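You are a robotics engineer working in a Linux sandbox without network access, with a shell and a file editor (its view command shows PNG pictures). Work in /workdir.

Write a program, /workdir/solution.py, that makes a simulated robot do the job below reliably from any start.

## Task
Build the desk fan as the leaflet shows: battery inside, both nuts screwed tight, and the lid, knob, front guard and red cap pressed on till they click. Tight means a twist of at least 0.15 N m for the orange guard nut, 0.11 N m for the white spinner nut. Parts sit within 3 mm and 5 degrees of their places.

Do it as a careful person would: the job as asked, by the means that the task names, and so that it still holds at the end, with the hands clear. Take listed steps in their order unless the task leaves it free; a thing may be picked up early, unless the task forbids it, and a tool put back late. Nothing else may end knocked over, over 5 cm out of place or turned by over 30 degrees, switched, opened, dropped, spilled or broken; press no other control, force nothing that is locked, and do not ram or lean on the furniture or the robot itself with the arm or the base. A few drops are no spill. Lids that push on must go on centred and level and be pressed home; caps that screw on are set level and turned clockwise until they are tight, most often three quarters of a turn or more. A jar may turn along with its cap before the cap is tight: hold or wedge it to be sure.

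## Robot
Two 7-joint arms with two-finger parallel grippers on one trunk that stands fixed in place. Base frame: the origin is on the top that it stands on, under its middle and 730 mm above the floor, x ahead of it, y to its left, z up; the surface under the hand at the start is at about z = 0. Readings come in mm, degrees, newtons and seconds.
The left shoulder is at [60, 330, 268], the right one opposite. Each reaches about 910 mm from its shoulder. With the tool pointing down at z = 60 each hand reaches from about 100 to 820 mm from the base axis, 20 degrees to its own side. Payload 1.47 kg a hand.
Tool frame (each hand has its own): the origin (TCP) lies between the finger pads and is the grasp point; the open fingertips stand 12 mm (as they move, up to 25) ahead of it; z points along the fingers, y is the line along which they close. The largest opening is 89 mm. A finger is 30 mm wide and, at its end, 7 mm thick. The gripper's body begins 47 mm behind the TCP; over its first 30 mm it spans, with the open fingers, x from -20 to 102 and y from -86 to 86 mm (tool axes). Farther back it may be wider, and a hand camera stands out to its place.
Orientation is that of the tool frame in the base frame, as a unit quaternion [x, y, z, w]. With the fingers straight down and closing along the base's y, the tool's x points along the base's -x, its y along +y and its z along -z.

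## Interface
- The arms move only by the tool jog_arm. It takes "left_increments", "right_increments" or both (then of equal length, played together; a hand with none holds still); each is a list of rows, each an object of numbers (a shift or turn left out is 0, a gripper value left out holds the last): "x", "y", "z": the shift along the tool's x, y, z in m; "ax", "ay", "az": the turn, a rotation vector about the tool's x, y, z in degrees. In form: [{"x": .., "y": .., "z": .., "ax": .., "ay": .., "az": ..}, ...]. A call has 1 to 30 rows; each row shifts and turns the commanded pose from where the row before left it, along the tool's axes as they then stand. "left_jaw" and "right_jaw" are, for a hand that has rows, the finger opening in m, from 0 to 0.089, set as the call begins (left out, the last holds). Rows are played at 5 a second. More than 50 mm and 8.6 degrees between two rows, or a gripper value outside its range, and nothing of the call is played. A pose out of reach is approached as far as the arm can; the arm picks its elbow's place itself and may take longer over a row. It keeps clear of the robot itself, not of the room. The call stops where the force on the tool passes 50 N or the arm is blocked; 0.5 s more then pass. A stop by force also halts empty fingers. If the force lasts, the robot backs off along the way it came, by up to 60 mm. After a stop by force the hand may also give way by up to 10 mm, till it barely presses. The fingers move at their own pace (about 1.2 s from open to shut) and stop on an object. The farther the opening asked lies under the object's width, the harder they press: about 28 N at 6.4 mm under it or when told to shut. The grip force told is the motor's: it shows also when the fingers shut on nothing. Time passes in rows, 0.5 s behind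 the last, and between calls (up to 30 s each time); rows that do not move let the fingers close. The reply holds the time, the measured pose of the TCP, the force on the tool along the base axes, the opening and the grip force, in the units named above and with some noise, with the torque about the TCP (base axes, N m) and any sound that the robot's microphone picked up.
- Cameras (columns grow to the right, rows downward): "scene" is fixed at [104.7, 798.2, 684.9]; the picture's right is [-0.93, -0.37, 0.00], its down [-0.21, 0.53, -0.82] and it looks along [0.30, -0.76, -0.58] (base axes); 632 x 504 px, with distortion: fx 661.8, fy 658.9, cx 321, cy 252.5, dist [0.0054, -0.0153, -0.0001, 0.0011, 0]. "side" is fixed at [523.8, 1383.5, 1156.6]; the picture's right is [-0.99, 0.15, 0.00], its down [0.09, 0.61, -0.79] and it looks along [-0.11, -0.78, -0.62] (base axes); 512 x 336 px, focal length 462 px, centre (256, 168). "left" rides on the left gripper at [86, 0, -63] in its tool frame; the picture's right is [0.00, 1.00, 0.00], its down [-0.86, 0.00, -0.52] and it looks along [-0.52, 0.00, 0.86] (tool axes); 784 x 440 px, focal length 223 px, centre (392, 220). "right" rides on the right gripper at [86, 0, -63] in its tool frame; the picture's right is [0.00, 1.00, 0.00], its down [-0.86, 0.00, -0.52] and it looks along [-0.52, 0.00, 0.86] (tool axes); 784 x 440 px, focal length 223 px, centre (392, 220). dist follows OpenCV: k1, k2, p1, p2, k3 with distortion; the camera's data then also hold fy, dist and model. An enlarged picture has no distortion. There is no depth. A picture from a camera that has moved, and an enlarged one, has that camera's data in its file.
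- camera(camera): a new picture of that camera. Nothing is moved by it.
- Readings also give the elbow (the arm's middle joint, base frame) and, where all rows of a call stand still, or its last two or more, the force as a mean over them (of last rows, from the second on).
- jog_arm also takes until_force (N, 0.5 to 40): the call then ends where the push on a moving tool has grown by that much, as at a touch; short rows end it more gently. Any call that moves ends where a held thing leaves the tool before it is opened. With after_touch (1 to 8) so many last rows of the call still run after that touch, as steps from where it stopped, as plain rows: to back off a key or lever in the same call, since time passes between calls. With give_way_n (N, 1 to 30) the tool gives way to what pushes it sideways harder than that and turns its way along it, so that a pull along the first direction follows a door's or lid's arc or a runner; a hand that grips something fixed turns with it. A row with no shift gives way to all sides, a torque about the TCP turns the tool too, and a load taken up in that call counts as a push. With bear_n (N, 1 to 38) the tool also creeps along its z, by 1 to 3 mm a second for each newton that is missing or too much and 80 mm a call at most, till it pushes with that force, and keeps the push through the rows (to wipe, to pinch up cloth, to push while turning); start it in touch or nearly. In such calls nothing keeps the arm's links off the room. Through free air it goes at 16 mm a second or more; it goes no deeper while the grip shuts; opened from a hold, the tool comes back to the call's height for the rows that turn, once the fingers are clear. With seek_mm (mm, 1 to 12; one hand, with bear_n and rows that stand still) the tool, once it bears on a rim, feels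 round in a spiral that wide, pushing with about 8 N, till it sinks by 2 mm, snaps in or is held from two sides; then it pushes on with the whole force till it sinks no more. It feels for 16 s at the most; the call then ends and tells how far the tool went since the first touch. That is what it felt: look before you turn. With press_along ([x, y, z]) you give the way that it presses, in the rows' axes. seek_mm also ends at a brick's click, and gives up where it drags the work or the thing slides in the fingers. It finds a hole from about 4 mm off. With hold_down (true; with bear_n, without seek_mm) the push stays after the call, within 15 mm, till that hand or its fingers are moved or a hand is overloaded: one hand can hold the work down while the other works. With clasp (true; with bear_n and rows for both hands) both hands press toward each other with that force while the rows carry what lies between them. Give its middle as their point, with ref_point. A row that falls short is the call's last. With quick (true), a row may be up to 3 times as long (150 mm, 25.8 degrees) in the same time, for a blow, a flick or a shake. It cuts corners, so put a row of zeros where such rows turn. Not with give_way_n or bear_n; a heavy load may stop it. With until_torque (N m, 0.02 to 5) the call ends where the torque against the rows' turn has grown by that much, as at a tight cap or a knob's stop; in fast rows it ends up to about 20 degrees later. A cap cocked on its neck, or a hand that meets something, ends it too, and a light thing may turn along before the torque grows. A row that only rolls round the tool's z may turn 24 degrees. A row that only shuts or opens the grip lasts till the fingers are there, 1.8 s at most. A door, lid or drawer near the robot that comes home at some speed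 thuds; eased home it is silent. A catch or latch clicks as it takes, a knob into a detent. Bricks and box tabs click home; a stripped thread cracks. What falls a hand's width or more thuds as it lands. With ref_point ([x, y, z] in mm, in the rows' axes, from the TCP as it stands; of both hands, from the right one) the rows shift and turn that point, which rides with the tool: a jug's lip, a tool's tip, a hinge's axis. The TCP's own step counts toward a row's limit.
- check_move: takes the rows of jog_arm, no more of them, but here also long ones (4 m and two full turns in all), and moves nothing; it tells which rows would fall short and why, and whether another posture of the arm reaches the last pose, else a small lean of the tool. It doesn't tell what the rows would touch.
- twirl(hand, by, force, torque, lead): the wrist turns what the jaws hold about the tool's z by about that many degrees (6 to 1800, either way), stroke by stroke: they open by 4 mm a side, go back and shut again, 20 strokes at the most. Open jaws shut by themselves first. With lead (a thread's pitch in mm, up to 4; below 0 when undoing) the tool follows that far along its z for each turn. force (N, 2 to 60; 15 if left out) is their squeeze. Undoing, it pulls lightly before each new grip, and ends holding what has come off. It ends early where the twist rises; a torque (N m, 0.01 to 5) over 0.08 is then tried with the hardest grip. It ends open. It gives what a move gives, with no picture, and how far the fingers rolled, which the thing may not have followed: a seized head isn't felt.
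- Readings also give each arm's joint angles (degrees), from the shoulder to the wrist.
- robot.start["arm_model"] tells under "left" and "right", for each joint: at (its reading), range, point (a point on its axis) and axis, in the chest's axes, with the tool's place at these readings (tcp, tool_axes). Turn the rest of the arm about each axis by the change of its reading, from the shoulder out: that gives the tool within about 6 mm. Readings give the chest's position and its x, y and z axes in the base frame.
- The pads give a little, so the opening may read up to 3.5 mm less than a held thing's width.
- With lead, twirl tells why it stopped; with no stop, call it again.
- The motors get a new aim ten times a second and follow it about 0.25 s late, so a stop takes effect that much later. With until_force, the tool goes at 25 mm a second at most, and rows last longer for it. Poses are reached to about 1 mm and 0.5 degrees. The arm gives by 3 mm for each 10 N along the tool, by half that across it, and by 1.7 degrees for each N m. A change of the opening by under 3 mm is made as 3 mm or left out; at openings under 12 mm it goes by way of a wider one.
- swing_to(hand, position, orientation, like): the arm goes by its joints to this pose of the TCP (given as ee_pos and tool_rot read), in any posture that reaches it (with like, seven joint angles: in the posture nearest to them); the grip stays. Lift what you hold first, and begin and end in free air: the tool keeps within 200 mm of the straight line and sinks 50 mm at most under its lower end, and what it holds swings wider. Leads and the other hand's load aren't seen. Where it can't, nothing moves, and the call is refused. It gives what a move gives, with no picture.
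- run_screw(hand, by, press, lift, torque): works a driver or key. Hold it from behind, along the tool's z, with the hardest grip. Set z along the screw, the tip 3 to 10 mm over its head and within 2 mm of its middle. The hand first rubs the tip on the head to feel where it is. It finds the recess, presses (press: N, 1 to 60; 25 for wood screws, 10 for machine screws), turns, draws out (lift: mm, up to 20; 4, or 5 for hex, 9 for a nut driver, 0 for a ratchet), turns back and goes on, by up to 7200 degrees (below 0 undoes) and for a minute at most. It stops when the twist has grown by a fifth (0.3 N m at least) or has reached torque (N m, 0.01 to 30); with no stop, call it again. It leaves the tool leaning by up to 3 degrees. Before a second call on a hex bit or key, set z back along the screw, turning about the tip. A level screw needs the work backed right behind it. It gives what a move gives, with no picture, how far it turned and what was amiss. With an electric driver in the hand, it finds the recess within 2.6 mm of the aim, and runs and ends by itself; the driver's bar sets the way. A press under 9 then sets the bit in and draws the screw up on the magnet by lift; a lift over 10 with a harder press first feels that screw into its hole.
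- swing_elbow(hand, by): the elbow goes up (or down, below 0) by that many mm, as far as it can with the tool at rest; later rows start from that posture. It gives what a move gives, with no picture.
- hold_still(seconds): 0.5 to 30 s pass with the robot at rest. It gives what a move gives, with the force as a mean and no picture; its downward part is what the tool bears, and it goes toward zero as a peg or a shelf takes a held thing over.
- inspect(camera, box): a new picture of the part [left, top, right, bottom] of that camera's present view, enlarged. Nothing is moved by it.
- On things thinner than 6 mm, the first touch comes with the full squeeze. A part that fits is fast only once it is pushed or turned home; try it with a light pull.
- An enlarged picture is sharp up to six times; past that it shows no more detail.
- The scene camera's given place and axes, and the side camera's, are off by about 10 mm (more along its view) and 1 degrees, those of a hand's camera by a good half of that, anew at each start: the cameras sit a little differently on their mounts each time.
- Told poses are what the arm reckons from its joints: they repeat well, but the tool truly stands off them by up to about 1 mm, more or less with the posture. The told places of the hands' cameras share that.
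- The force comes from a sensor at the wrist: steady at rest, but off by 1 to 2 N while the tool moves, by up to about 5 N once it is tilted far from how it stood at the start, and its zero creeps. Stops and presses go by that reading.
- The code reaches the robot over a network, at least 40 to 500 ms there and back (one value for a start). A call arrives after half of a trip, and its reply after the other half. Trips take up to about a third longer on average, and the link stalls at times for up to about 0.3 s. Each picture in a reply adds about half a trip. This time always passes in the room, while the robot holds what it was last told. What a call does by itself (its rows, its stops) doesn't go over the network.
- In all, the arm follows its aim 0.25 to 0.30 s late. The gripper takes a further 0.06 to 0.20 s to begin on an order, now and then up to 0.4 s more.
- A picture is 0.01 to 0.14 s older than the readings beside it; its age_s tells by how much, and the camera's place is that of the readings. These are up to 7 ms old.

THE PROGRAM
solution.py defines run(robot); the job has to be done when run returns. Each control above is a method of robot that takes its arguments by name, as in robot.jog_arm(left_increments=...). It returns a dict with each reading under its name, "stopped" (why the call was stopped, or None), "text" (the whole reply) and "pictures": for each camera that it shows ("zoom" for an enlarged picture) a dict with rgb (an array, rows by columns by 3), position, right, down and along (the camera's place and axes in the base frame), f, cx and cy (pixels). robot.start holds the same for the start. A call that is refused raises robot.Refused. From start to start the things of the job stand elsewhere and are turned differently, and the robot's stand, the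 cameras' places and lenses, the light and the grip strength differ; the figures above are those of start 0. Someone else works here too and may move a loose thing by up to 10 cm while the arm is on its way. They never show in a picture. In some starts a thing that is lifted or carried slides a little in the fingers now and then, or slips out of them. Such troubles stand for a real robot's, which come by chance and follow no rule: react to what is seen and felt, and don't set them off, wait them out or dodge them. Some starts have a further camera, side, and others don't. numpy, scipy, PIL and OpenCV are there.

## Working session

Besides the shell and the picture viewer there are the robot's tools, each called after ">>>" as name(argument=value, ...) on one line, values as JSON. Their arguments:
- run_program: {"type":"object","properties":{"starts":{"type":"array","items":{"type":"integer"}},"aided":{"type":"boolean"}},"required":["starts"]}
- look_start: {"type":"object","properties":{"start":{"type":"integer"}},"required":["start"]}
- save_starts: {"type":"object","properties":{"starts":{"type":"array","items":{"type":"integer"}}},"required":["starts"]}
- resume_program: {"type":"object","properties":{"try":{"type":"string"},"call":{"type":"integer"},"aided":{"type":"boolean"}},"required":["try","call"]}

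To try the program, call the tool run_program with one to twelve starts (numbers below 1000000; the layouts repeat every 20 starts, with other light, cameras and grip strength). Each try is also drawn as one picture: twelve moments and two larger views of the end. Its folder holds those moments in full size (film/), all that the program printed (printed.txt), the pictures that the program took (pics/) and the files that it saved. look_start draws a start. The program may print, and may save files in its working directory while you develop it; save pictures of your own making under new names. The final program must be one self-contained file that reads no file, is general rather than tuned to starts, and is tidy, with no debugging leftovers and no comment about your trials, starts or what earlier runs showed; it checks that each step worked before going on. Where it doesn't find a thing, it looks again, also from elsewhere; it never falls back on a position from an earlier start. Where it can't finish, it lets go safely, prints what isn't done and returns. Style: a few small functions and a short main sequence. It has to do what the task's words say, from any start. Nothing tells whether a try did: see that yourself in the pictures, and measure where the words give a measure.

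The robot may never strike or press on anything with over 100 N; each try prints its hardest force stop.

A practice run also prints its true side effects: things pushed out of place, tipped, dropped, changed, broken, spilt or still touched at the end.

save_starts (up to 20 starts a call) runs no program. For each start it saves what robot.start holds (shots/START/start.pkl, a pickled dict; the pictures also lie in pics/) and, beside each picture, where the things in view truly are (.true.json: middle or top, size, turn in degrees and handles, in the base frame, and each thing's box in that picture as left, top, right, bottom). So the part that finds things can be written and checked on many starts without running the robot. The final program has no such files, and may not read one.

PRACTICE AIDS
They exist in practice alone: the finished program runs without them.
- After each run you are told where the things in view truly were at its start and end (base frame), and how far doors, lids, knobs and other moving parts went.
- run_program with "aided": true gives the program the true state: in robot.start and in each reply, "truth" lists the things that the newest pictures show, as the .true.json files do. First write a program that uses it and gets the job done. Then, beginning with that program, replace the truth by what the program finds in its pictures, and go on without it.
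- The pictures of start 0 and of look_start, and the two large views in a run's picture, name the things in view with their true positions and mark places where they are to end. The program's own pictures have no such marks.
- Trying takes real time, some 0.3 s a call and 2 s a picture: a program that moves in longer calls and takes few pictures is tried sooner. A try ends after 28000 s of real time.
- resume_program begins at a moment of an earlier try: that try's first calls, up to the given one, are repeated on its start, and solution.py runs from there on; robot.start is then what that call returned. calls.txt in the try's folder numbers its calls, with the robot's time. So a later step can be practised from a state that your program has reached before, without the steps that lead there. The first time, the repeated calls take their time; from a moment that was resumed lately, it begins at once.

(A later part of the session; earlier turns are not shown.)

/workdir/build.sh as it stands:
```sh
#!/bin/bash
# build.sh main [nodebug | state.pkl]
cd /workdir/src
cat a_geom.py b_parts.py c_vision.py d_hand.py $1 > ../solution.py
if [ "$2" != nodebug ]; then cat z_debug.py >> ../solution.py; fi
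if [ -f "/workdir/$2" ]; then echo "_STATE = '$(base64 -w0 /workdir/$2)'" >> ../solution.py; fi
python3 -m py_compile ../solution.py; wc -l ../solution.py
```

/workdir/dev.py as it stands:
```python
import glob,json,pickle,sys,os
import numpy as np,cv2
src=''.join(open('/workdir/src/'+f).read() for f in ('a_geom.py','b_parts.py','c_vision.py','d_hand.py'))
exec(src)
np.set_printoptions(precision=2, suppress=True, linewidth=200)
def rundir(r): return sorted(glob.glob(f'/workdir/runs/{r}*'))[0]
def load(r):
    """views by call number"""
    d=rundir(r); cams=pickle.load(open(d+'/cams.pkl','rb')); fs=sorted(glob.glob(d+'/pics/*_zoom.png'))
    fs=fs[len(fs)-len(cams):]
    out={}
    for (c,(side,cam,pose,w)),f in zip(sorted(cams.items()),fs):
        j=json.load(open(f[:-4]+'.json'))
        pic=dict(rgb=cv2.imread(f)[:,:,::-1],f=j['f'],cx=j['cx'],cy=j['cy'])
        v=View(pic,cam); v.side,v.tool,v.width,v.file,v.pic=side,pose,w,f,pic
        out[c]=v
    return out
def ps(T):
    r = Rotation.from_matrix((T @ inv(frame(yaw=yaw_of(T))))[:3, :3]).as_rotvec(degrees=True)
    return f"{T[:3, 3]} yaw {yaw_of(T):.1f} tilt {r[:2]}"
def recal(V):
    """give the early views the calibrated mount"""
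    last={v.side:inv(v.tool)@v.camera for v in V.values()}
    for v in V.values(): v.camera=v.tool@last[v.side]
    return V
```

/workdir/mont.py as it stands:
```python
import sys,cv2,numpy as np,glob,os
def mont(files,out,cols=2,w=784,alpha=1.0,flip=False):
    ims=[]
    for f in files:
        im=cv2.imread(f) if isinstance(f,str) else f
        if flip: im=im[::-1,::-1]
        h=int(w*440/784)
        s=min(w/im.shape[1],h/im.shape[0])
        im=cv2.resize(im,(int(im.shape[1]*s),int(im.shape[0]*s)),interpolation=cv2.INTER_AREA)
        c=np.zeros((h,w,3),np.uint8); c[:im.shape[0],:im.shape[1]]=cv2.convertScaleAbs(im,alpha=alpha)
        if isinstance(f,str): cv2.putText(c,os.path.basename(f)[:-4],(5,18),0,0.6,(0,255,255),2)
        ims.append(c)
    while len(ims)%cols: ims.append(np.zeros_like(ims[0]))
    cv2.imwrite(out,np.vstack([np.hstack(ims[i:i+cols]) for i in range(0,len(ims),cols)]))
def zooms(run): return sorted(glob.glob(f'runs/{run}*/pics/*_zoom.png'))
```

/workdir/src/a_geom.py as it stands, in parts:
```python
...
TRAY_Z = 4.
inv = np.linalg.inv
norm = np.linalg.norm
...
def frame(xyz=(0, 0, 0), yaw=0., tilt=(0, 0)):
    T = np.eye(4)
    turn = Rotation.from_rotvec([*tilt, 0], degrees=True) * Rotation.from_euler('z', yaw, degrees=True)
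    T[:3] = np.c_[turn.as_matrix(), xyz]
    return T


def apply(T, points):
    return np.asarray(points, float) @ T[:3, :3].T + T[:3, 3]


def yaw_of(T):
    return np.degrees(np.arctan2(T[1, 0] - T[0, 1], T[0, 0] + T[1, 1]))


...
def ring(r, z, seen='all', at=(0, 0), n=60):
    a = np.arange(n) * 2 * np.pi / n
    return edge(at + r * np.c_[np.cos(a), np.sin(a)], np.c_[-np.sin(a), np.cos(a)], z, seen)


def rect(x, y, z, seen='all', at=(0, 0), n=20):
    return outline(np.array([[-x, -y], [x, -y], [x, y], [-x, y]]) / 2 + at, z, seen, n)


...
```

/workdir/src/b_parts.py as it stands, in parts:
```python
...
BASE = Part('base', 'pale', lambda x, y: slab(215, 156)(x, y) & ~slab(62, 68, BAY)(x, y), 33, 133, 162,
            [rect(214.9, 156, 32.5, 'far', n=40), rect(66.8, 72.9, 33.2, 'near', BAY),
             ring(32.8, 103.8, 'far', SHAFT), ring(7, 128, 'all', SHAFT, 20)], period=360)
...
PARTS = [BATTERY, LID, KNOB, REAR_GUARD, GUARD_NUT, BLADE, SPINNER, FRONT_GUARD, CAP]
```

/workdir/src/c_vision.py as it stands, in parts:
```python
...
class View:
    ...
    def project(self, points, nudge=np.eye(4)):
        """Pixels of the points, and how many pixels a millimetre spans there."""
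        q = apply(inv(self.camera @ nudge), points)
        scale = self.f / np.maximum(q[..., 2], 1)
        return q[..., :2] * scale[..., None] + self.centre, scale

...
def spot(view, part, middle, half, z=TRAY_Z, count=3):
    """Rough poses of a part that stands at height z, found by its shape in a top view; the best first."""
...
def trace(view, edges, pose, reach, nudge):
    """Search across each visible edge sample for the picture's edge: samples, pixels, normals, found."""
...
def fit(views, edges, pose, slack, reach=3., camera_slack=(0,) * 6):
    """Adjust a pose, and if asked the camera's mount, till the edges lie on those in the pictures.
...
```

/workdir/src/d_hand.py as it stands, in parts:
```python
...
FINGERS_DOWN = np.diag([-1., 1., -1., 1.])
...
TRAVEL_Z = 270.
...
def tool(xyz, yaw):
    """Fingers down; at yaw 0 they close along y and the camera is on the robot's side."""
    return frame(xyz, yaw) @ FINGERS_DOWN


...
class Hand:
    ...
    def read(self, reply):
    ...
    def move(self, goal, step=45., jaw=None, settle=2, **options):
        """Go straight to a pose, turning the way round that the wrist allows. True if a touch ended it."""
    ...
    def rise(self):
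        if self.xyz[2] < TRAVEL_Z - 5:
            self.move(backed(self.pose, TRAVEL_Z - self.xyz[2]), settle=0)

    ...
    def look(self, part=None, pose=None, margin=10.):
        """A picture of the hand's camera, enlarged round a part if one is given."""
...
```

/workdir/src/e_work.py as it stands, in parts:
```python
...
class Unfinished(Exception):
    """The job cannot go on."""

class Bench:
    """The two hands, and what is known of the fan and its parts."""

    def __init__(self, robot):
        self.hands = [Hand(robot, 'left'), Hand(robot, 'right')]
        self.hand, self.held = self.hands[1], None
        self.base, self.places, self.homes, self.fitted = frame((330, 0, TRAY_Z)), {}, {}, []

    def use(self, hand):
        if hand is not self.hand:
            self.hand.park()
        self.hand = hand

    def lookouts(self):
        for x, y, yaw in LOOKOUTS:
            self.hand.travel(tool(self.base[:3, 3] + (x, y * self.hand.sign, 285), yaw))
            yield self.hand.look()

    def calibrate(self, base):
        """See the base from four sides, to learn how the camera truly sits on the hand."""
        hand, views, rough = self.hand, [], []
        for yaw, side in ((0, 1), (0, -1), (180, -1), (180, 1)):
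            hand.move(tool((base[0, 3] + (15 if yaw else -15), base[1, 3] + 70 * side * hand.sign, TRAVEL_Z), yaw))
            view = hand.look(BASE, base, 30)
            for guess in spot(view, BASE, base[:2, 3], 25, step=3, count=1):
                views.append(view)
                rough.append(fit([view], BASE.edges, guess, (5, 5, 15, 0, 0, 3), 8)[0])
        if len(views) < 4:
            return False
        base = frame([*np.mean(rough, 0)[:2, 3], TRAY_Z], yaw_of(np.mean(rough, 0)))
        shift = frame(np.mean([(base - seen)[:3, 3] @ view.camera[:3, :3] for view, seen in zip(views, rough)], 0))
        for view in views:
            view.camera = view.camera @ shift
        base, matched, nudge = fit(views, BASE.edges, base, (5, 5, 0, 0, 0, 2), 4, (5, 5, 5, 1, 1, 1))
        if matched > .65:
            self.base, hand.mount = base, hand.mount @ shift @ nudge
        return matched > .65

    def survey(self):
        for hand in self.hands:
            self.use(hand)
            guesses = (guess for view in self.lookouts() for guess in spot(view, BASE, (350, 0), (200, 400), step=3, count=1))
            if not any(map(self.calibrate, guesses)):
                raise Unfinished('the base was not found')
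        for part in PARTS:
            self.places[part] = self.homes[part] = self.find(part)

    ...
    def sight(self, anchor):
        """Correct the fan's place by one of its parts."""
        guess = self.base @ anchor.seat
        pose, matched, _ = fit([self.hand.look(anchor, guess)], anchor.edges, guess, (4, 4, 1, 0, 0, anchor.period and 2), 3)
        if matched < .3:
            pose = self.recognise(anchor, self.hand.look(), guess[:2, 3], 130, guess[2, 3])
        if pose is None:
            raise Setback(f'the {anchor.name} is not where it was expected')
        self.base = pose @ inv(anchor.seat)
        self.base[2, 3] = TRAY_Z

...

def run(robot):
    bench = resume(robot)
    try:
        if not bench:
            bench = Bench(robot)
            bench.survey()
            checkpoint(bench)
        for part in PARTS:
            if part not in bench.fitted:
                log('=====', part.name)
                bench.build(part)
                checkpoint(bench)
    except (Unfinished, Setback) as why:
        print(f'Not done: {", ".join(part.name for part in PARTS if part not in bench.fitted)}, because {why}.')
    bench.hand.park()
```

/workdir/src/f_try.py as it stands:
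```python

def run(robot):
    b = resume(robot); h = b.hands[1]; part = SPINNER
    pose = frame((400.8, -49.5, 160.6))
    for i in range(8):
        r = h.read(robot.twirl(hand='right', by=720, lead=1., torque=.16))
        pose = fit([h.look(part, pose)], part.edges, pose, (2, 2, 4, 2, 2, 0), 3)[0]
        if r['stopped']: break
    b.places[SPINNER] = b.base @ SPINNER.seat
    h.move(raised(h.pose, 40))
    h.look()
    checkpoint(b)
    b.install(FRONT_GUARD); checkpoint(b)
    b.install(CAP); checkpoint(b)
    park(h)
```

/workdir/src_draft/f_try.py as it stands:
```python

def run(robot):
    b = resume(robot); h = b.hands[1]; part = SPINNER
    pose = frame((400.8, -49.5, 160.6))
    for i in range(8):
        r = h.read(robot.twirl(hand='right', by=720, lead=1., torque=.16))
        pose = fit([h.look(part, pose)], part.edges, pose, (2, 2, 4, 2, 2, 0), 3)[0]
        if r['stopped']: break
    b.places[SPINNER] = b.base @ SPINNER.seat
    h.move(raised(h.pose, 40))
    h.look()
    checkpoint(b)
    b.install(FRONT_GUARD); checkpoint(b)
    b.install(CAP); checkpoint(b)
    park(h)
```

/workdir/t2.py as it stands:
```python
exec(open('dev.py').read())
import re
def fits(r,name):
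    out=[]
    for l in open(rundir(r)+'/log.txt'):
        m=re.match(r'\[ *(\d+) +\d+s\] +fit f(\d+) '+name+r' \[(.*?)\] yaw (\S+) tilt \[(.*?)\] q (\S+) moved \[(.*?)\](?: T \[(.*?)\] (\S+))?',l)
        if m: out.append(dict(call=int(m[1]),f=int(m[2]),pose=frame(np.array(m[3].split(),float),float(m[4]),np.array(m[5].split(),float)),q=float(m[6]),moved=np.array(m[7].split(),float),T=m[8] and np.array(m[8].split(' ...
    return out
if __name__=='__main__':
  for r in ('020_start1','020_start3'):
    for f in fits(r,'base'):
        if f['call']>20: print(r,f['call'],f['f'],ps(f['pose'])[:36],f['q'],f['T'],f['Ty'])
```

```bash
cd /workdir && python3 - <<'EOF'
p='src/e_work.py'; s=open(p).read()
a=s.index('    def calibrate('); b=s.index('        for part in PARTS:\n            self.places[part] = self.homes')
s=s[:a]+'''    def calibrate(self, base):
        """See the base from four sides, to learn how the camera truly sits on the hand."""
        hand, views, rough = self.hand, [], []
        for yaw, side in ((0, 1), (0, -1), (180, -1), (180, 1)):
            hand.move(tool((base[0, 3] + (15 if yaw else -15), base[1, 3] + 70 * side * hand.sign, TRAVEL_Z), yaw))
            views.append(hand.look(BASE, base, 35))
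            rough.append(glimpse_base(views[-1], base[:2, 3], 45))
            if rough[-1] is None:
                return False
        base = frame([*np.mean(rough, 0)[:2, 3], TRAY_Z], yaw_of(np.mean(rough, 0)))
        shift = frame(np.mean([(base - seen)[:3, 3] @ view.camera[:3, :3] for view, seen in zip(views, rough)], 0))
        for view in views:
            view.camera = view.camera @ shift
        base, matched, nudge = fit(views, BASE.edges, base, (5, 5, 0, 0, 0, 2), 4, (5, 5, 5, 1, 1, 1))
        if matched > .6:
            self.base, hand.mount = base, hand.mount @ shift @ nudge
        return matched > .6

    def survey(self):
        for hand in self.hands:
            self.use(hand)
            glimpses = (glimpse_base(view, (350, 0), (130, 400)) for view in self.lookouts())
            if not any(self.calibrate(base) for base in glimpses if base is not None):
                raise Unfinished('the base was not found')
'''+s[b:]
s=s.replace('''class Bench:''','''def glimpse_base(view, middle, half):
    """The base as a camera sees it whose place is only roughly known."""
    fits = [fit([view], BASE.edges, guess, (5, 5, 15, 0, 0, 3), 8)
            for z in (-12, TRAY_Z, 20) for guess in spot(view, BASE, middle, half, z, count=1)]
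    pose, matched, _ = max(fits, key=lambda found: found[1], default=(None, 0, None))
    return pose if matched > .4 else None


class Bench:''')
s=s.replace("(4, 4, 1, 0, 0, anchor.period and 2), 3)","(4, 4, 0, 0, 0, anchor.period and 2), 3)")
open(p,'w').write(s)
open('src/f_try.py','w').write('''
def run(robot):
    b = Bench(robot)
    for hand in b.hands:
        b.use(hand)
        glimpses = (glimpse_base(view, (350, 0), (130, 400)) for view in b.lookouts())
        any(b.calibrate(base) for base in glimpses if base is not None)
        for yaw in (90, 45, 0, -45, -90)[::hand.sign]:
            for z in (270, 180, 110):
                hand.move(tool(apply(b.base, (-61.5, 0, z)), yaw))
                fit([hand.look(BASE, b.base)], BASE.edges, b.base, (4, 4, 0, 0, 0, 2), 3)
            hand.rise()
        for yaw in (-90, -135, 180, 135, 90)[::hand.sign]:
            for z in (280, 220):
                hand.move(tool(apply(b.base, (50, 0, z)), yaw))
                fit([hand.look(BASE, b.base)], BASE.edges, b.base, (4, 4, 0, 0, 0, 2), 3)
            hand.rise()
''')
EOF
./build.sh "e_work.py f_try.py"
```

```text
782 ../solution.py
```

>>> run_program(starts=[2,4,5])

```text
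start 2: the program ran to its end; ended at 241 s after 146 calls; force stops 0; side effects: none; picture: runs/021_start2/film.png
truly, at the start (base frame, mm): desk fan base middle [332.0, -52.0, 85.0], turned -90.0 degrees; green battery pack middle [437.0, 84.0, 14.0], turned 0.0 degrees; white rear guard middle [416.0, 231.0, 24.0], turned -90.0 degrees; blue fan blade middle [288.0, 109.0, 15.0], turned -120.0 degrees; grey battery lid middle [273.0, -204.0, 14.0], turned -90.0 degrees; yellow speed knob middle [263.0, -292.0, 13.0], turned -90.0 degrees; orange guard nut middle [373.0, -186.0, 11.0], turned -90.0 degrees; white spinner nut middle [448.0, -186.0, 15.0], turned -90.0 degrees; blue rimmed front guard middle [415.0, -333.0, 33.0], turned -90.0 degrees; red centre cap middle [263.0, -362.0, 13.0], turned -90.0 degrees; black parts tray middle [362.0, -51.0, 4.0], turned -90.0 degrees; fan leaflet middle [635.0, 275.0, 133.0], turned -89.0 degrees
truly, at the end (base frame, mm): desk fan base middle [332.0, -52.0, 85.0], turned -90.0 degrees; green battery pack middle [437.0, 84.0, 14.0], turned 0.0 degrees; white rear guard middle [416.0, 231.0, 24.0], turned -90.0 degrees; blue fan blade middle [288.0, 109.0, 15.0], turned -120.0 degrees; grey battery lid middle [273.0, -204.0, 14.0], turned -90.0 degrees; yellow speed knob middle [263.0, -292.0, 13.0], turned -90.0 degrees; orange guard nut middle [373.0, -186.0, 11.0], turned -90.0 degrees; white spinner nut middle [448.0, -186.0, 15.0], turned -90.0 degrees; blue rimmed front guard middle [415.0, -333.0, 33.0], turned -90.0 degrees; red centre cap middle [263.0, -362.0, 13.0], turned -90.0 degrees; black parts tray middle [362.0, -51.0, 4.0], turned -90.0 degrees; fan leaflet middle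 [635.0, 275.0, 133.0], turned -89.0 degrees

start 4: the program ran to its end; ended at 278 s after 146 calls; force stops 0; side effects: none; picture: runs/021_start4/film.png
truly, at the start (base frame, mm): desk fan base middle [282.0, -2.0, 85.0], turned -90.0 degrees; green battery pack middle [438.0, 94.0, 14.0], turned 84.0 degrees; white rear guard middle [367.0, 280.0, 24.0], turned -90.0 degrees; blue fan blade middle [239.0, 158.0, 15.0], turned -120.0 degrees; grey battery lid middle [223.0, -154.0, 14.0], turned -90.0 degrees; yellow speed knob middle [213.0, -242.0, 13.0], turned -90.0 degrees; orange guard nut middle [323.0, -137.0, 11.0], turned -90.0 degrees; white spinner nut middle [398.0, -137.0, 15.0], turned -90.0 degrees; blue rimmed front guard middle [365.0, -284.0, 33.0], turned -90.0 degrees; red centre cap middle [213.0, -312.0, 13.0], turned -90.0 degrees; black parts tray middle [313.0, -2.0, 4.0], turned -90.0 degrees; fan leaflet middle [576.0, 365.0, 133.0], turned -90.0 degrees
truly, at the end (base frame, mm): desk fan base middle [282.0, -2.0, 85.0], turned -90.0 degrees; green battery pack middle [438.0, 94.0, 14.0], turned 84.0 degrees; white rear guard middle [367.0, 280.0, 24.0], turned -90.0 degrees; blue fan blade middle [239.0, 158.0, 15.0], turned -120.0 degrees; grey battery lid middle [223.0, -154.0, 14.0], turned -90.0 degrees; yellow speed knob middle [213.0, -242.0, 13.0], turned -90.0 degrees; orange guard nut middle [323.0, -137.0, 11.0], turned -90.0 degrees; white spinner nut middle [398.0, -137.0, 15.0], turned -90.0 degrees; blue rimmed front guard middle [365.0, -284.0, 33.0], turned -90.0 degrees; red centre cap middle [213.0, -312.0, 13.0], turned -90.0 degrees; black parts tray middle [313.0, -2.0,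 4.0], turned -90.0 degrees; fan leaflet middle [576.0, 365.0, 133.0], turned -90.0 degrees

start 5: the program ran to its end; ended at 231 s after 146 calls; force stops 0; side effects: none; picture: runs/021_start5/film.png
truly, at the start (base frame, mm): desk fan base middle [285.0, -70.0, 85.0], turned -91.0 degrees; green battery pack middle [392.0, 64.0, 14.0], turned -1.0 degrees; white rear guard middle [373.0, 212.0, 24.0], turned -91.0 degrees; blue fan blade middle [243.0, 92.0, 15.0], turned -121.0 degrees; grey battery lid middle [224.0, -221.0, 14.0], turned -91.0 degrees; yellow speed knob middle [213.0, -309.0, 13.0], turned -91.0 degrees; orange guard nut middle [324.0, -205.0, 11.0], turned -91.0 degrees; white spinner nut middle [399.0, -206.0, 15.0], turned -91.0 degrees; blue rimmed front guard middle [365.0, -352.0, 33.0], turned -91.0 degrees; red centre cap middle [213.0, -379.0, 13.0], turned -91.0 degrees; black parts tray middle [316.0, -70.0, 4.0], turned -91.0 degrees; fan leaflet middle [581.0, 260.0, 133.0], turned -90.0 degrees; mailer leaflet middle [563.0, -130.0, 783.0], turned -90.0 degrees
truly, at the end (base frame, mm): desk fan base middle [285.0, -70.0, 85.0], turned -91.0 degrees; green battery pack middle [392.0, 64.0, 14.0], turned -1.0 degrees; white rear guard middle [373.0, 212.0, 24.0], turned -91.0 degrees; blue fan blade middle [243.0, 92.0, 15.0], turned -121.0 degrees; grey battery lid middle [224.0, -221.0, 14.0], turned -91.0 degrees; yellow speed knob middle [213.0, -309.0, 13.0], turned -91.0 degrees; orange guard nut middle [324.0, -205.0, 11.0], turned -91.0 degrees; white spinner nut middle [399.0, -206.0, 15.0], turned -91.0 degrees; blue rimmed front guard middle [365.0, -352.0, 33.0], turned -91.0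 degrees; red centre cap middle [213.0, -379.0, 13.0], turned -91.0 degrees; black parts tray middle [316.0, -70.0, 4.0], turned -91.0 degrees; fan leaflet middle [581.0, 260.0, 133.0], turned -90.0 degrees
```

```bash
cd /workdir && cat > t4.py <<'EOF'
exec(open('t2.py').read().split("if __name__")[0])
names='L W zt Lb Wb zb bx by bz bw bl sx mr mz cr cz'.split()
p0=np.array([214.9,156,32.5,214.9,156,1.3,-61.5,22,33.2,66.8,72.9,67.7,32.8,103.8,7,128.])
def model(p):
    L,W,zt,Lb,Wb,zb,bx,by,bz,bw,bl,sx,mr,mz,cr,cz=p
    return np.concatenate([rect(L,W,zt,'far',n=40),rect(Lb,Wb,zb,'near',n=40),rect(bw,bl,bz,'near',(bx,by)),ring(mr,mz,'far',(sx,0)),ring(cr,cz,'all',(sx,0),20)])
E=model(p0); grp=np.repeat(np.arange(5),[160,160,80,60,20])
obs=[]; bases=[]; 
for ri,r in enumerate(('021_start2','021_start4','021_start5')):
    V=recal(load(r)); F=fits(r,'base')
    last={f['call']:f for f in F}
    for hi,side in enumerate(('left','right')):
        fs=[f for c,f in last.items() if V[c].side==side]
        B=[f['pose'] for f in fs if f['pose'][2,3]==4][0]; bases.append(B)
        for c,v in V.items():
            if v.side!=side or v.f<230: continue
            pose,q,_=fit([v],E,B,(3,3,3,0,0,2),2)
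            pts,target,across,found=trace(v,E,pose,.7,np.eye(4))
            idx=np.array([np.argmin(norm(E[:,0]-p,axis=1)) for p in pts])
            uv,sc=v.project(apply(pose,pts)); ok=found&(abs(((uv-target)*across).sum(1)/sc)<.6)
            obs.append((2*ri+hi,c,v,idx[ok],target[ok],across[ok]))
pickle.dump((obs and [(g,c,v.camera,v.f,v.centre,v.tool,i,t,a) for g,c,v,i,t,a in obs],bases),open('obs.pkl','wb'))
print(len(obs))
EOF
python3 t4.py
cat > t5.py <<'EOF'
exec(open('dev.py').read())
exec('\n'.join(open('t4.py').read().split('\n')[1:7]))
obs,bases=pickle.load(open('obs.pkl','rb'))
def res(x,per=False):
    P=model(p0+x[:16])[:,0]; out=[]
    for g,c,cam,f,cen,tl,i,t,a in obs:
        y=x[16+9*g:25+9*g]
        q=apply(inv(cam@frame(y[:3],y[5],y[3:5]))@bases[g]@frame((*y[6:8],0),y[8]),P[i]); s=f/q[:,2]
        out.append((((q[:,:2]*s[:,None]+cen)-t)*a).sum(1)/s)
    return out if per else np.r_[np.concatenate(out),x[:16]*pri]
for pri in (1e3,.3):
    s=least_squares(res,np.zeros(16+54),loss='soft_l1',f_scale=.4,max_nfev=15)
    print(dict(zip(names,(p0+s.x[:16]).round(2).tolist())))
    print(s.x[16:].reshape(6,9))
    R=res(s.x,True); print('rms',np.sqrt(np.mean(np.concatenate(R)**2)))
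    print(np.array([np.sqrt(np.mean(r**2)) for r in R[:58]]))
EOF
python3 t5.py
```

```text
174
{'L': 214.9, 'W': 156.0, 'zt': 32.5, 'Lb': 214.9, 'Wb': 156.0, 'zb': 1.3, 'bx': -61.5, 'by': 22.0, 'bz': 33.2, 'bw': 66.8, 'bl': 72.9, 'sx': 67.7, 'mr': 32.74, 'mz': 103.8, 'cr': 7.0, 'cz': 128.0}
[[-1.05 -0.99 -0.02 -0.17  0.22 -0.14 -0.01 -0.08  0.16]
 [-0.36 -1.28  0.06 -0.21  0.07 -0.   -0.11  0.11  0.  ]
 [-0.11 -1.81 -0.25 -0.32 -0.01  0.08 -0.11 -0.09 -0.05]
 [-0.34 -1.07  0.4  -0.15  0.04  0.11  0.2   0.22 -0.13]
 [-0.09 -1.96 -0.28 -0.3   0.    0.01 -0.06  0.   -0.05]
 [-0.01 -1.58 -0.34 -0.29  0.04 -0.06 -0.01 -0.15  0.11]]
rms 0.3251710333349883
[0.33 0.32 0.23 0.36 0.3  0.47 0.8  0.31 0.26 0.52 0.33 0.3  0.3  0.36 0.21 0.26 0.24 0.44 0.48 0.44 0.39 0.33 0.3  0.26 0.24 0.27 0.31 0.28 0.21 0.24 0.3  0.29 0.22 0.24 0.25 0.29 0.3  0.19 0.23
 0.19 0.19 0.17 0.22 0.27 0.33 0.17 0.24 0.35 0.22 0.2  0.29 0.23 0.3  0.23 0.29 0.32 0.29 0.33]
{'L': 214.83, 'W': 155.64, 'zt': 34.17, 'Lb': 215.01, 'Wb': 155.87, 'zb': 5.68, 'bx': -61.23, 'by': 21.82, 'bz': 34.45, 'bw': 66.67, 'bl': 72.64, 'sx': 67.77, 'mr': 32.43, 'mz': 105.51, 'cr': 6.96, 'cz': 129.12}
[[-1.1  -0.18 -1.06 -0.17  0.23 -0.14 -0.09 -0.05  0.14]
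 [-0.38 -0.48 -1.02 -0.21  0.07  0.   -0.18  0.13 -0.01]
 [-0.13 -1.03 -1.31 -0.31 -0.01  0.08 -0.17 -0.07 -0.07]
 [-0.32 -0.24 -0.59 -0.15  0.04  0.11  0.13  0.26 -0.14]
 [-0.09 -1.07 -1.3  -0.29  0.    0.01 -0.12  0.03 -0.07]
 [-0.01 -0.71 -1.36 -0.28  0.04 -0.06 -0.07 -0.12  0.09]]
rms 0.287876561770589
[0.38 0.27 0.28 0.33 0.27 0.44 0.68 0.32 0.26 0.49 0.32 0.19 0.44 0.37 0.22 0.26 0.23 0.43 0.43 0.42 0.35 0.27 0.29 0.21 0.17 0.27 0.3  0.3  0.2  0.29 0.26 0.19 0.21 0.2  0.25 0.28 0.28 0.17 0.2
 0.12 0.16 0.22 0.22 0.27 0.27 0.19 0.23 0.26 0.19 0.14 0.24 0.16 0.24 0.14 0.21 0.24 0.24 0.29]
```

```bash
cd /workdir && cat > t5.py <<'EOF'
exec(open('dev.py').read())
exec('\n'.join(open('t4.py').read().split('\n')[1:7]))
obs,bases=pickle.load(open('obs.pkl','rb'))
p1=np.array([214.83,155.64,32.5,215,155.87,3.5,-61.23,21.82,32.8,66.67,72.64,67.77,32.43,103.85,6.96,127.5])
def solve(g,sel,p):
    P=model(p)[:,0]; O=[o for o in obs if o[0]==g]; O=[O[i] for i in sel] if sel else O
    def res(y):
        out=[]
        for _,c,cam,f,cen,tl,i,t,a in O:
            q=apply(inv(cam@frame(y[:3],y[5],y[3:5]))@bases[g]@frame((*y[6:8],0),y[8]),P[i]); s=f/q[:,2]
            out.append((((q[:,:2]*s[:,None]+cen)-t)*a).sum(1)/s)
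        return np.concatenate(out)
    y=least_squares(res,np.zeros(9),loss='cauchy',f_scale=.25).x
    m=inv(O[0][5])@O[0][2]
    # error at a point 30 mm ahead of the TCP, tool axes
    return (m@frame(y[:3],y[5],y[3:5])@inv(m)@[0,0,30,1])[:3]-[0,0,30]
O=[o for o in obs if o[0]==0]
print([(k,round(o[5][2,3]),round(yaw_of(o[5]@FINGERS_DOWN))) for k,o in enumerate(O)])
ref=np.array([solve(g,None,p1) for g in range(6)]); print(ref)
for name,sel,p in (('4 old',[0,1,2,3],p0),('4 new',[0,1,2,3],p1),('+2x110',[0,1,2,3,6,18],p1),('+2x180',[0,1,2,3,5,17],p1),('+3x110',[0,1,2,3,6,12,18],p1),('+110 y0',[0,1,2,3,12],p1),('+2x110,2x220',[0,1,2,3,6,18,20,28],p1),('+2x180,2x220',[0,1,2,3,5,17,20,28],p1)):
    e=np.array([solve(g,sel,p) for g in range(6)])-ref
    print(name,'mean',e.mean(0),'sd',e.std(0))
EOF
python3 t5.py
```

```text
[(0, 270, 0), (1, 270, 0), (2, 270, 180), (3, 271, -180), (4, 274, 90), (5, 184, 90), (6, 114, 90), (7, 274, 45), (8, 184, 45), (9, 114, 45), (10, 274, 0), (11, 183, 0), (12, 114, 0), (13, 274, -45), (14, 184, -45), (15, 114, -45), (16, 274, -90), (17, 184, -90), (18, 114, -90), (19, 284, -90), (20, 224, -90), (21, 284, -135), (22, 224, -135), (23, 284, -180), (24, 224, -180), (25, 284, 135), (26, 224, 135), (27, 284, 90), (28, 224, 90)]
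[[ 0.51 -0.46  0.55]
 [ 0.6  -0.23  0.74]
 [ 1.07 -0.17  0.62]
 [ 0.23 -0.3   1.02]
 [ 1.13 -0.06  0.63]
 [ 0.77  0.12  0.37]]
4 old mean [-0.89  0.2  -0.62] sd [0.24 0.13 0.18]
4 new mean [-0.48  0.18 -0.16] sd [0.19 0.2  0.2 ]
+2x110 mean [0.04 0.08 0.09] sd [0.15 0.11 0.25]
+2x180 mean [-0.01  0.08 -0.03] sd [0.16 0.14 0.19]
+3x110 mean [0.05 0.02 0.04] sd [0.11 0.11 0.18]
+110 y0 mean [-0.16  0.02 -0.14] sd [0.32 0.27 0.15]
+2x110,2x220 mean [0.06 0.11 0.03] sd [0.09 0.11 0.2 ]
+2x180,2x220 mean [ 0.03  0.09 -0.05] sd [0.1  0.08 0.14]
```

```bash
cd /workdir && cat > t3.py <<'EOF'
exec(open('t2.py').read().split("if __name__")[0])
for r in sys.argv[1:]:
  for p in PARTS:
    F=fits(r,p.name); seen={}
    for f in F: seen.setdefault(f['call'],f)
    print(r[-2:],p.name,' '.join(f"{f['call']}:{f['q']:.2f}" for f in list(seen.values())[:18]))
EOF
python3 t3.py 020_start1; python3 -c "
from mont import *
fs=[]
for n,cs in (('guardnut',(250,262,263,267)),('blade',(294,306,311)),('spinnernut',(319,333,339,353)),('frontguard',(378,))):
    al=sorted(glob.glob(f'runs/020_start1/f*_{n}.jpg'))
    for c in cs: fs.append(min(al,key=lambda f:abs(int(f.split('_c')[1].split('_')[0])-c)))
mont(fs,'v/a.png',cols=4,w=490,alpha=1.2)
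"
```

```text
t1 battery 26:0.75 55:0.88 62:0.95 65:0.95 68:0.93 72:0.91 78:0.97 80:0.89 83:0.97 89:0.70 93:0.95
t1 lid 29:0.90 98:0.93 105:0.86 108:0.86 111:0.85 115:0.76 123:0.80 127:0.98 136:0.94
t1 knob 32:1.00 140:1.00 143:1.00 146:1.00 149:0.94 153:0.91 161:0.92 165:0.97 169:0.94 173:0.95 176:0.92 179:0.95 182:0.90 186:0.93 190:0.99 194:1.00 207:0.99
t1 rear guard 35:0.93 212:0.93 219:0.88 222:0.85 225:0.86 229:0.83 233:0.78 237:0.85 256:0.83 260:0.81 296:0.56 300:0.51 326:0.75 330:0.64 371:0.58 375:0.48
t1 guard nut 38:0.99 242:1.00 249:0.99 252:1.00 255:1.00 259:1.00 263:0.95 267:0.95 269:0.96 276:0.95 281:0.95
t1 blade 41:0.91 286:0.85 289:0.83 292:0.77 295:0.80 299:0.77 307:0.75 311:0.88
t1 spinner nut 44:0.99 316:1.00 319:0.90 322:0.77 325:0.94 329:0.92 333:0.76 335:0.89 339:0.99 341:0.98 348:1.00 353:0.99
t1 front guard 47:0.91 357:0.93 364:0.75 367:0.73 370:0.76 374:0.77 378:0.75 382:0.92 397:0.85
t1 red cap 50:0.97 401:1.00 404:1.00 407:0.98 411:0.47 418:0.13 419:0.07 420:0.09 423:0.28 424:0.15 425:0.12 430:0.21 431:0.16 432:0.21
```

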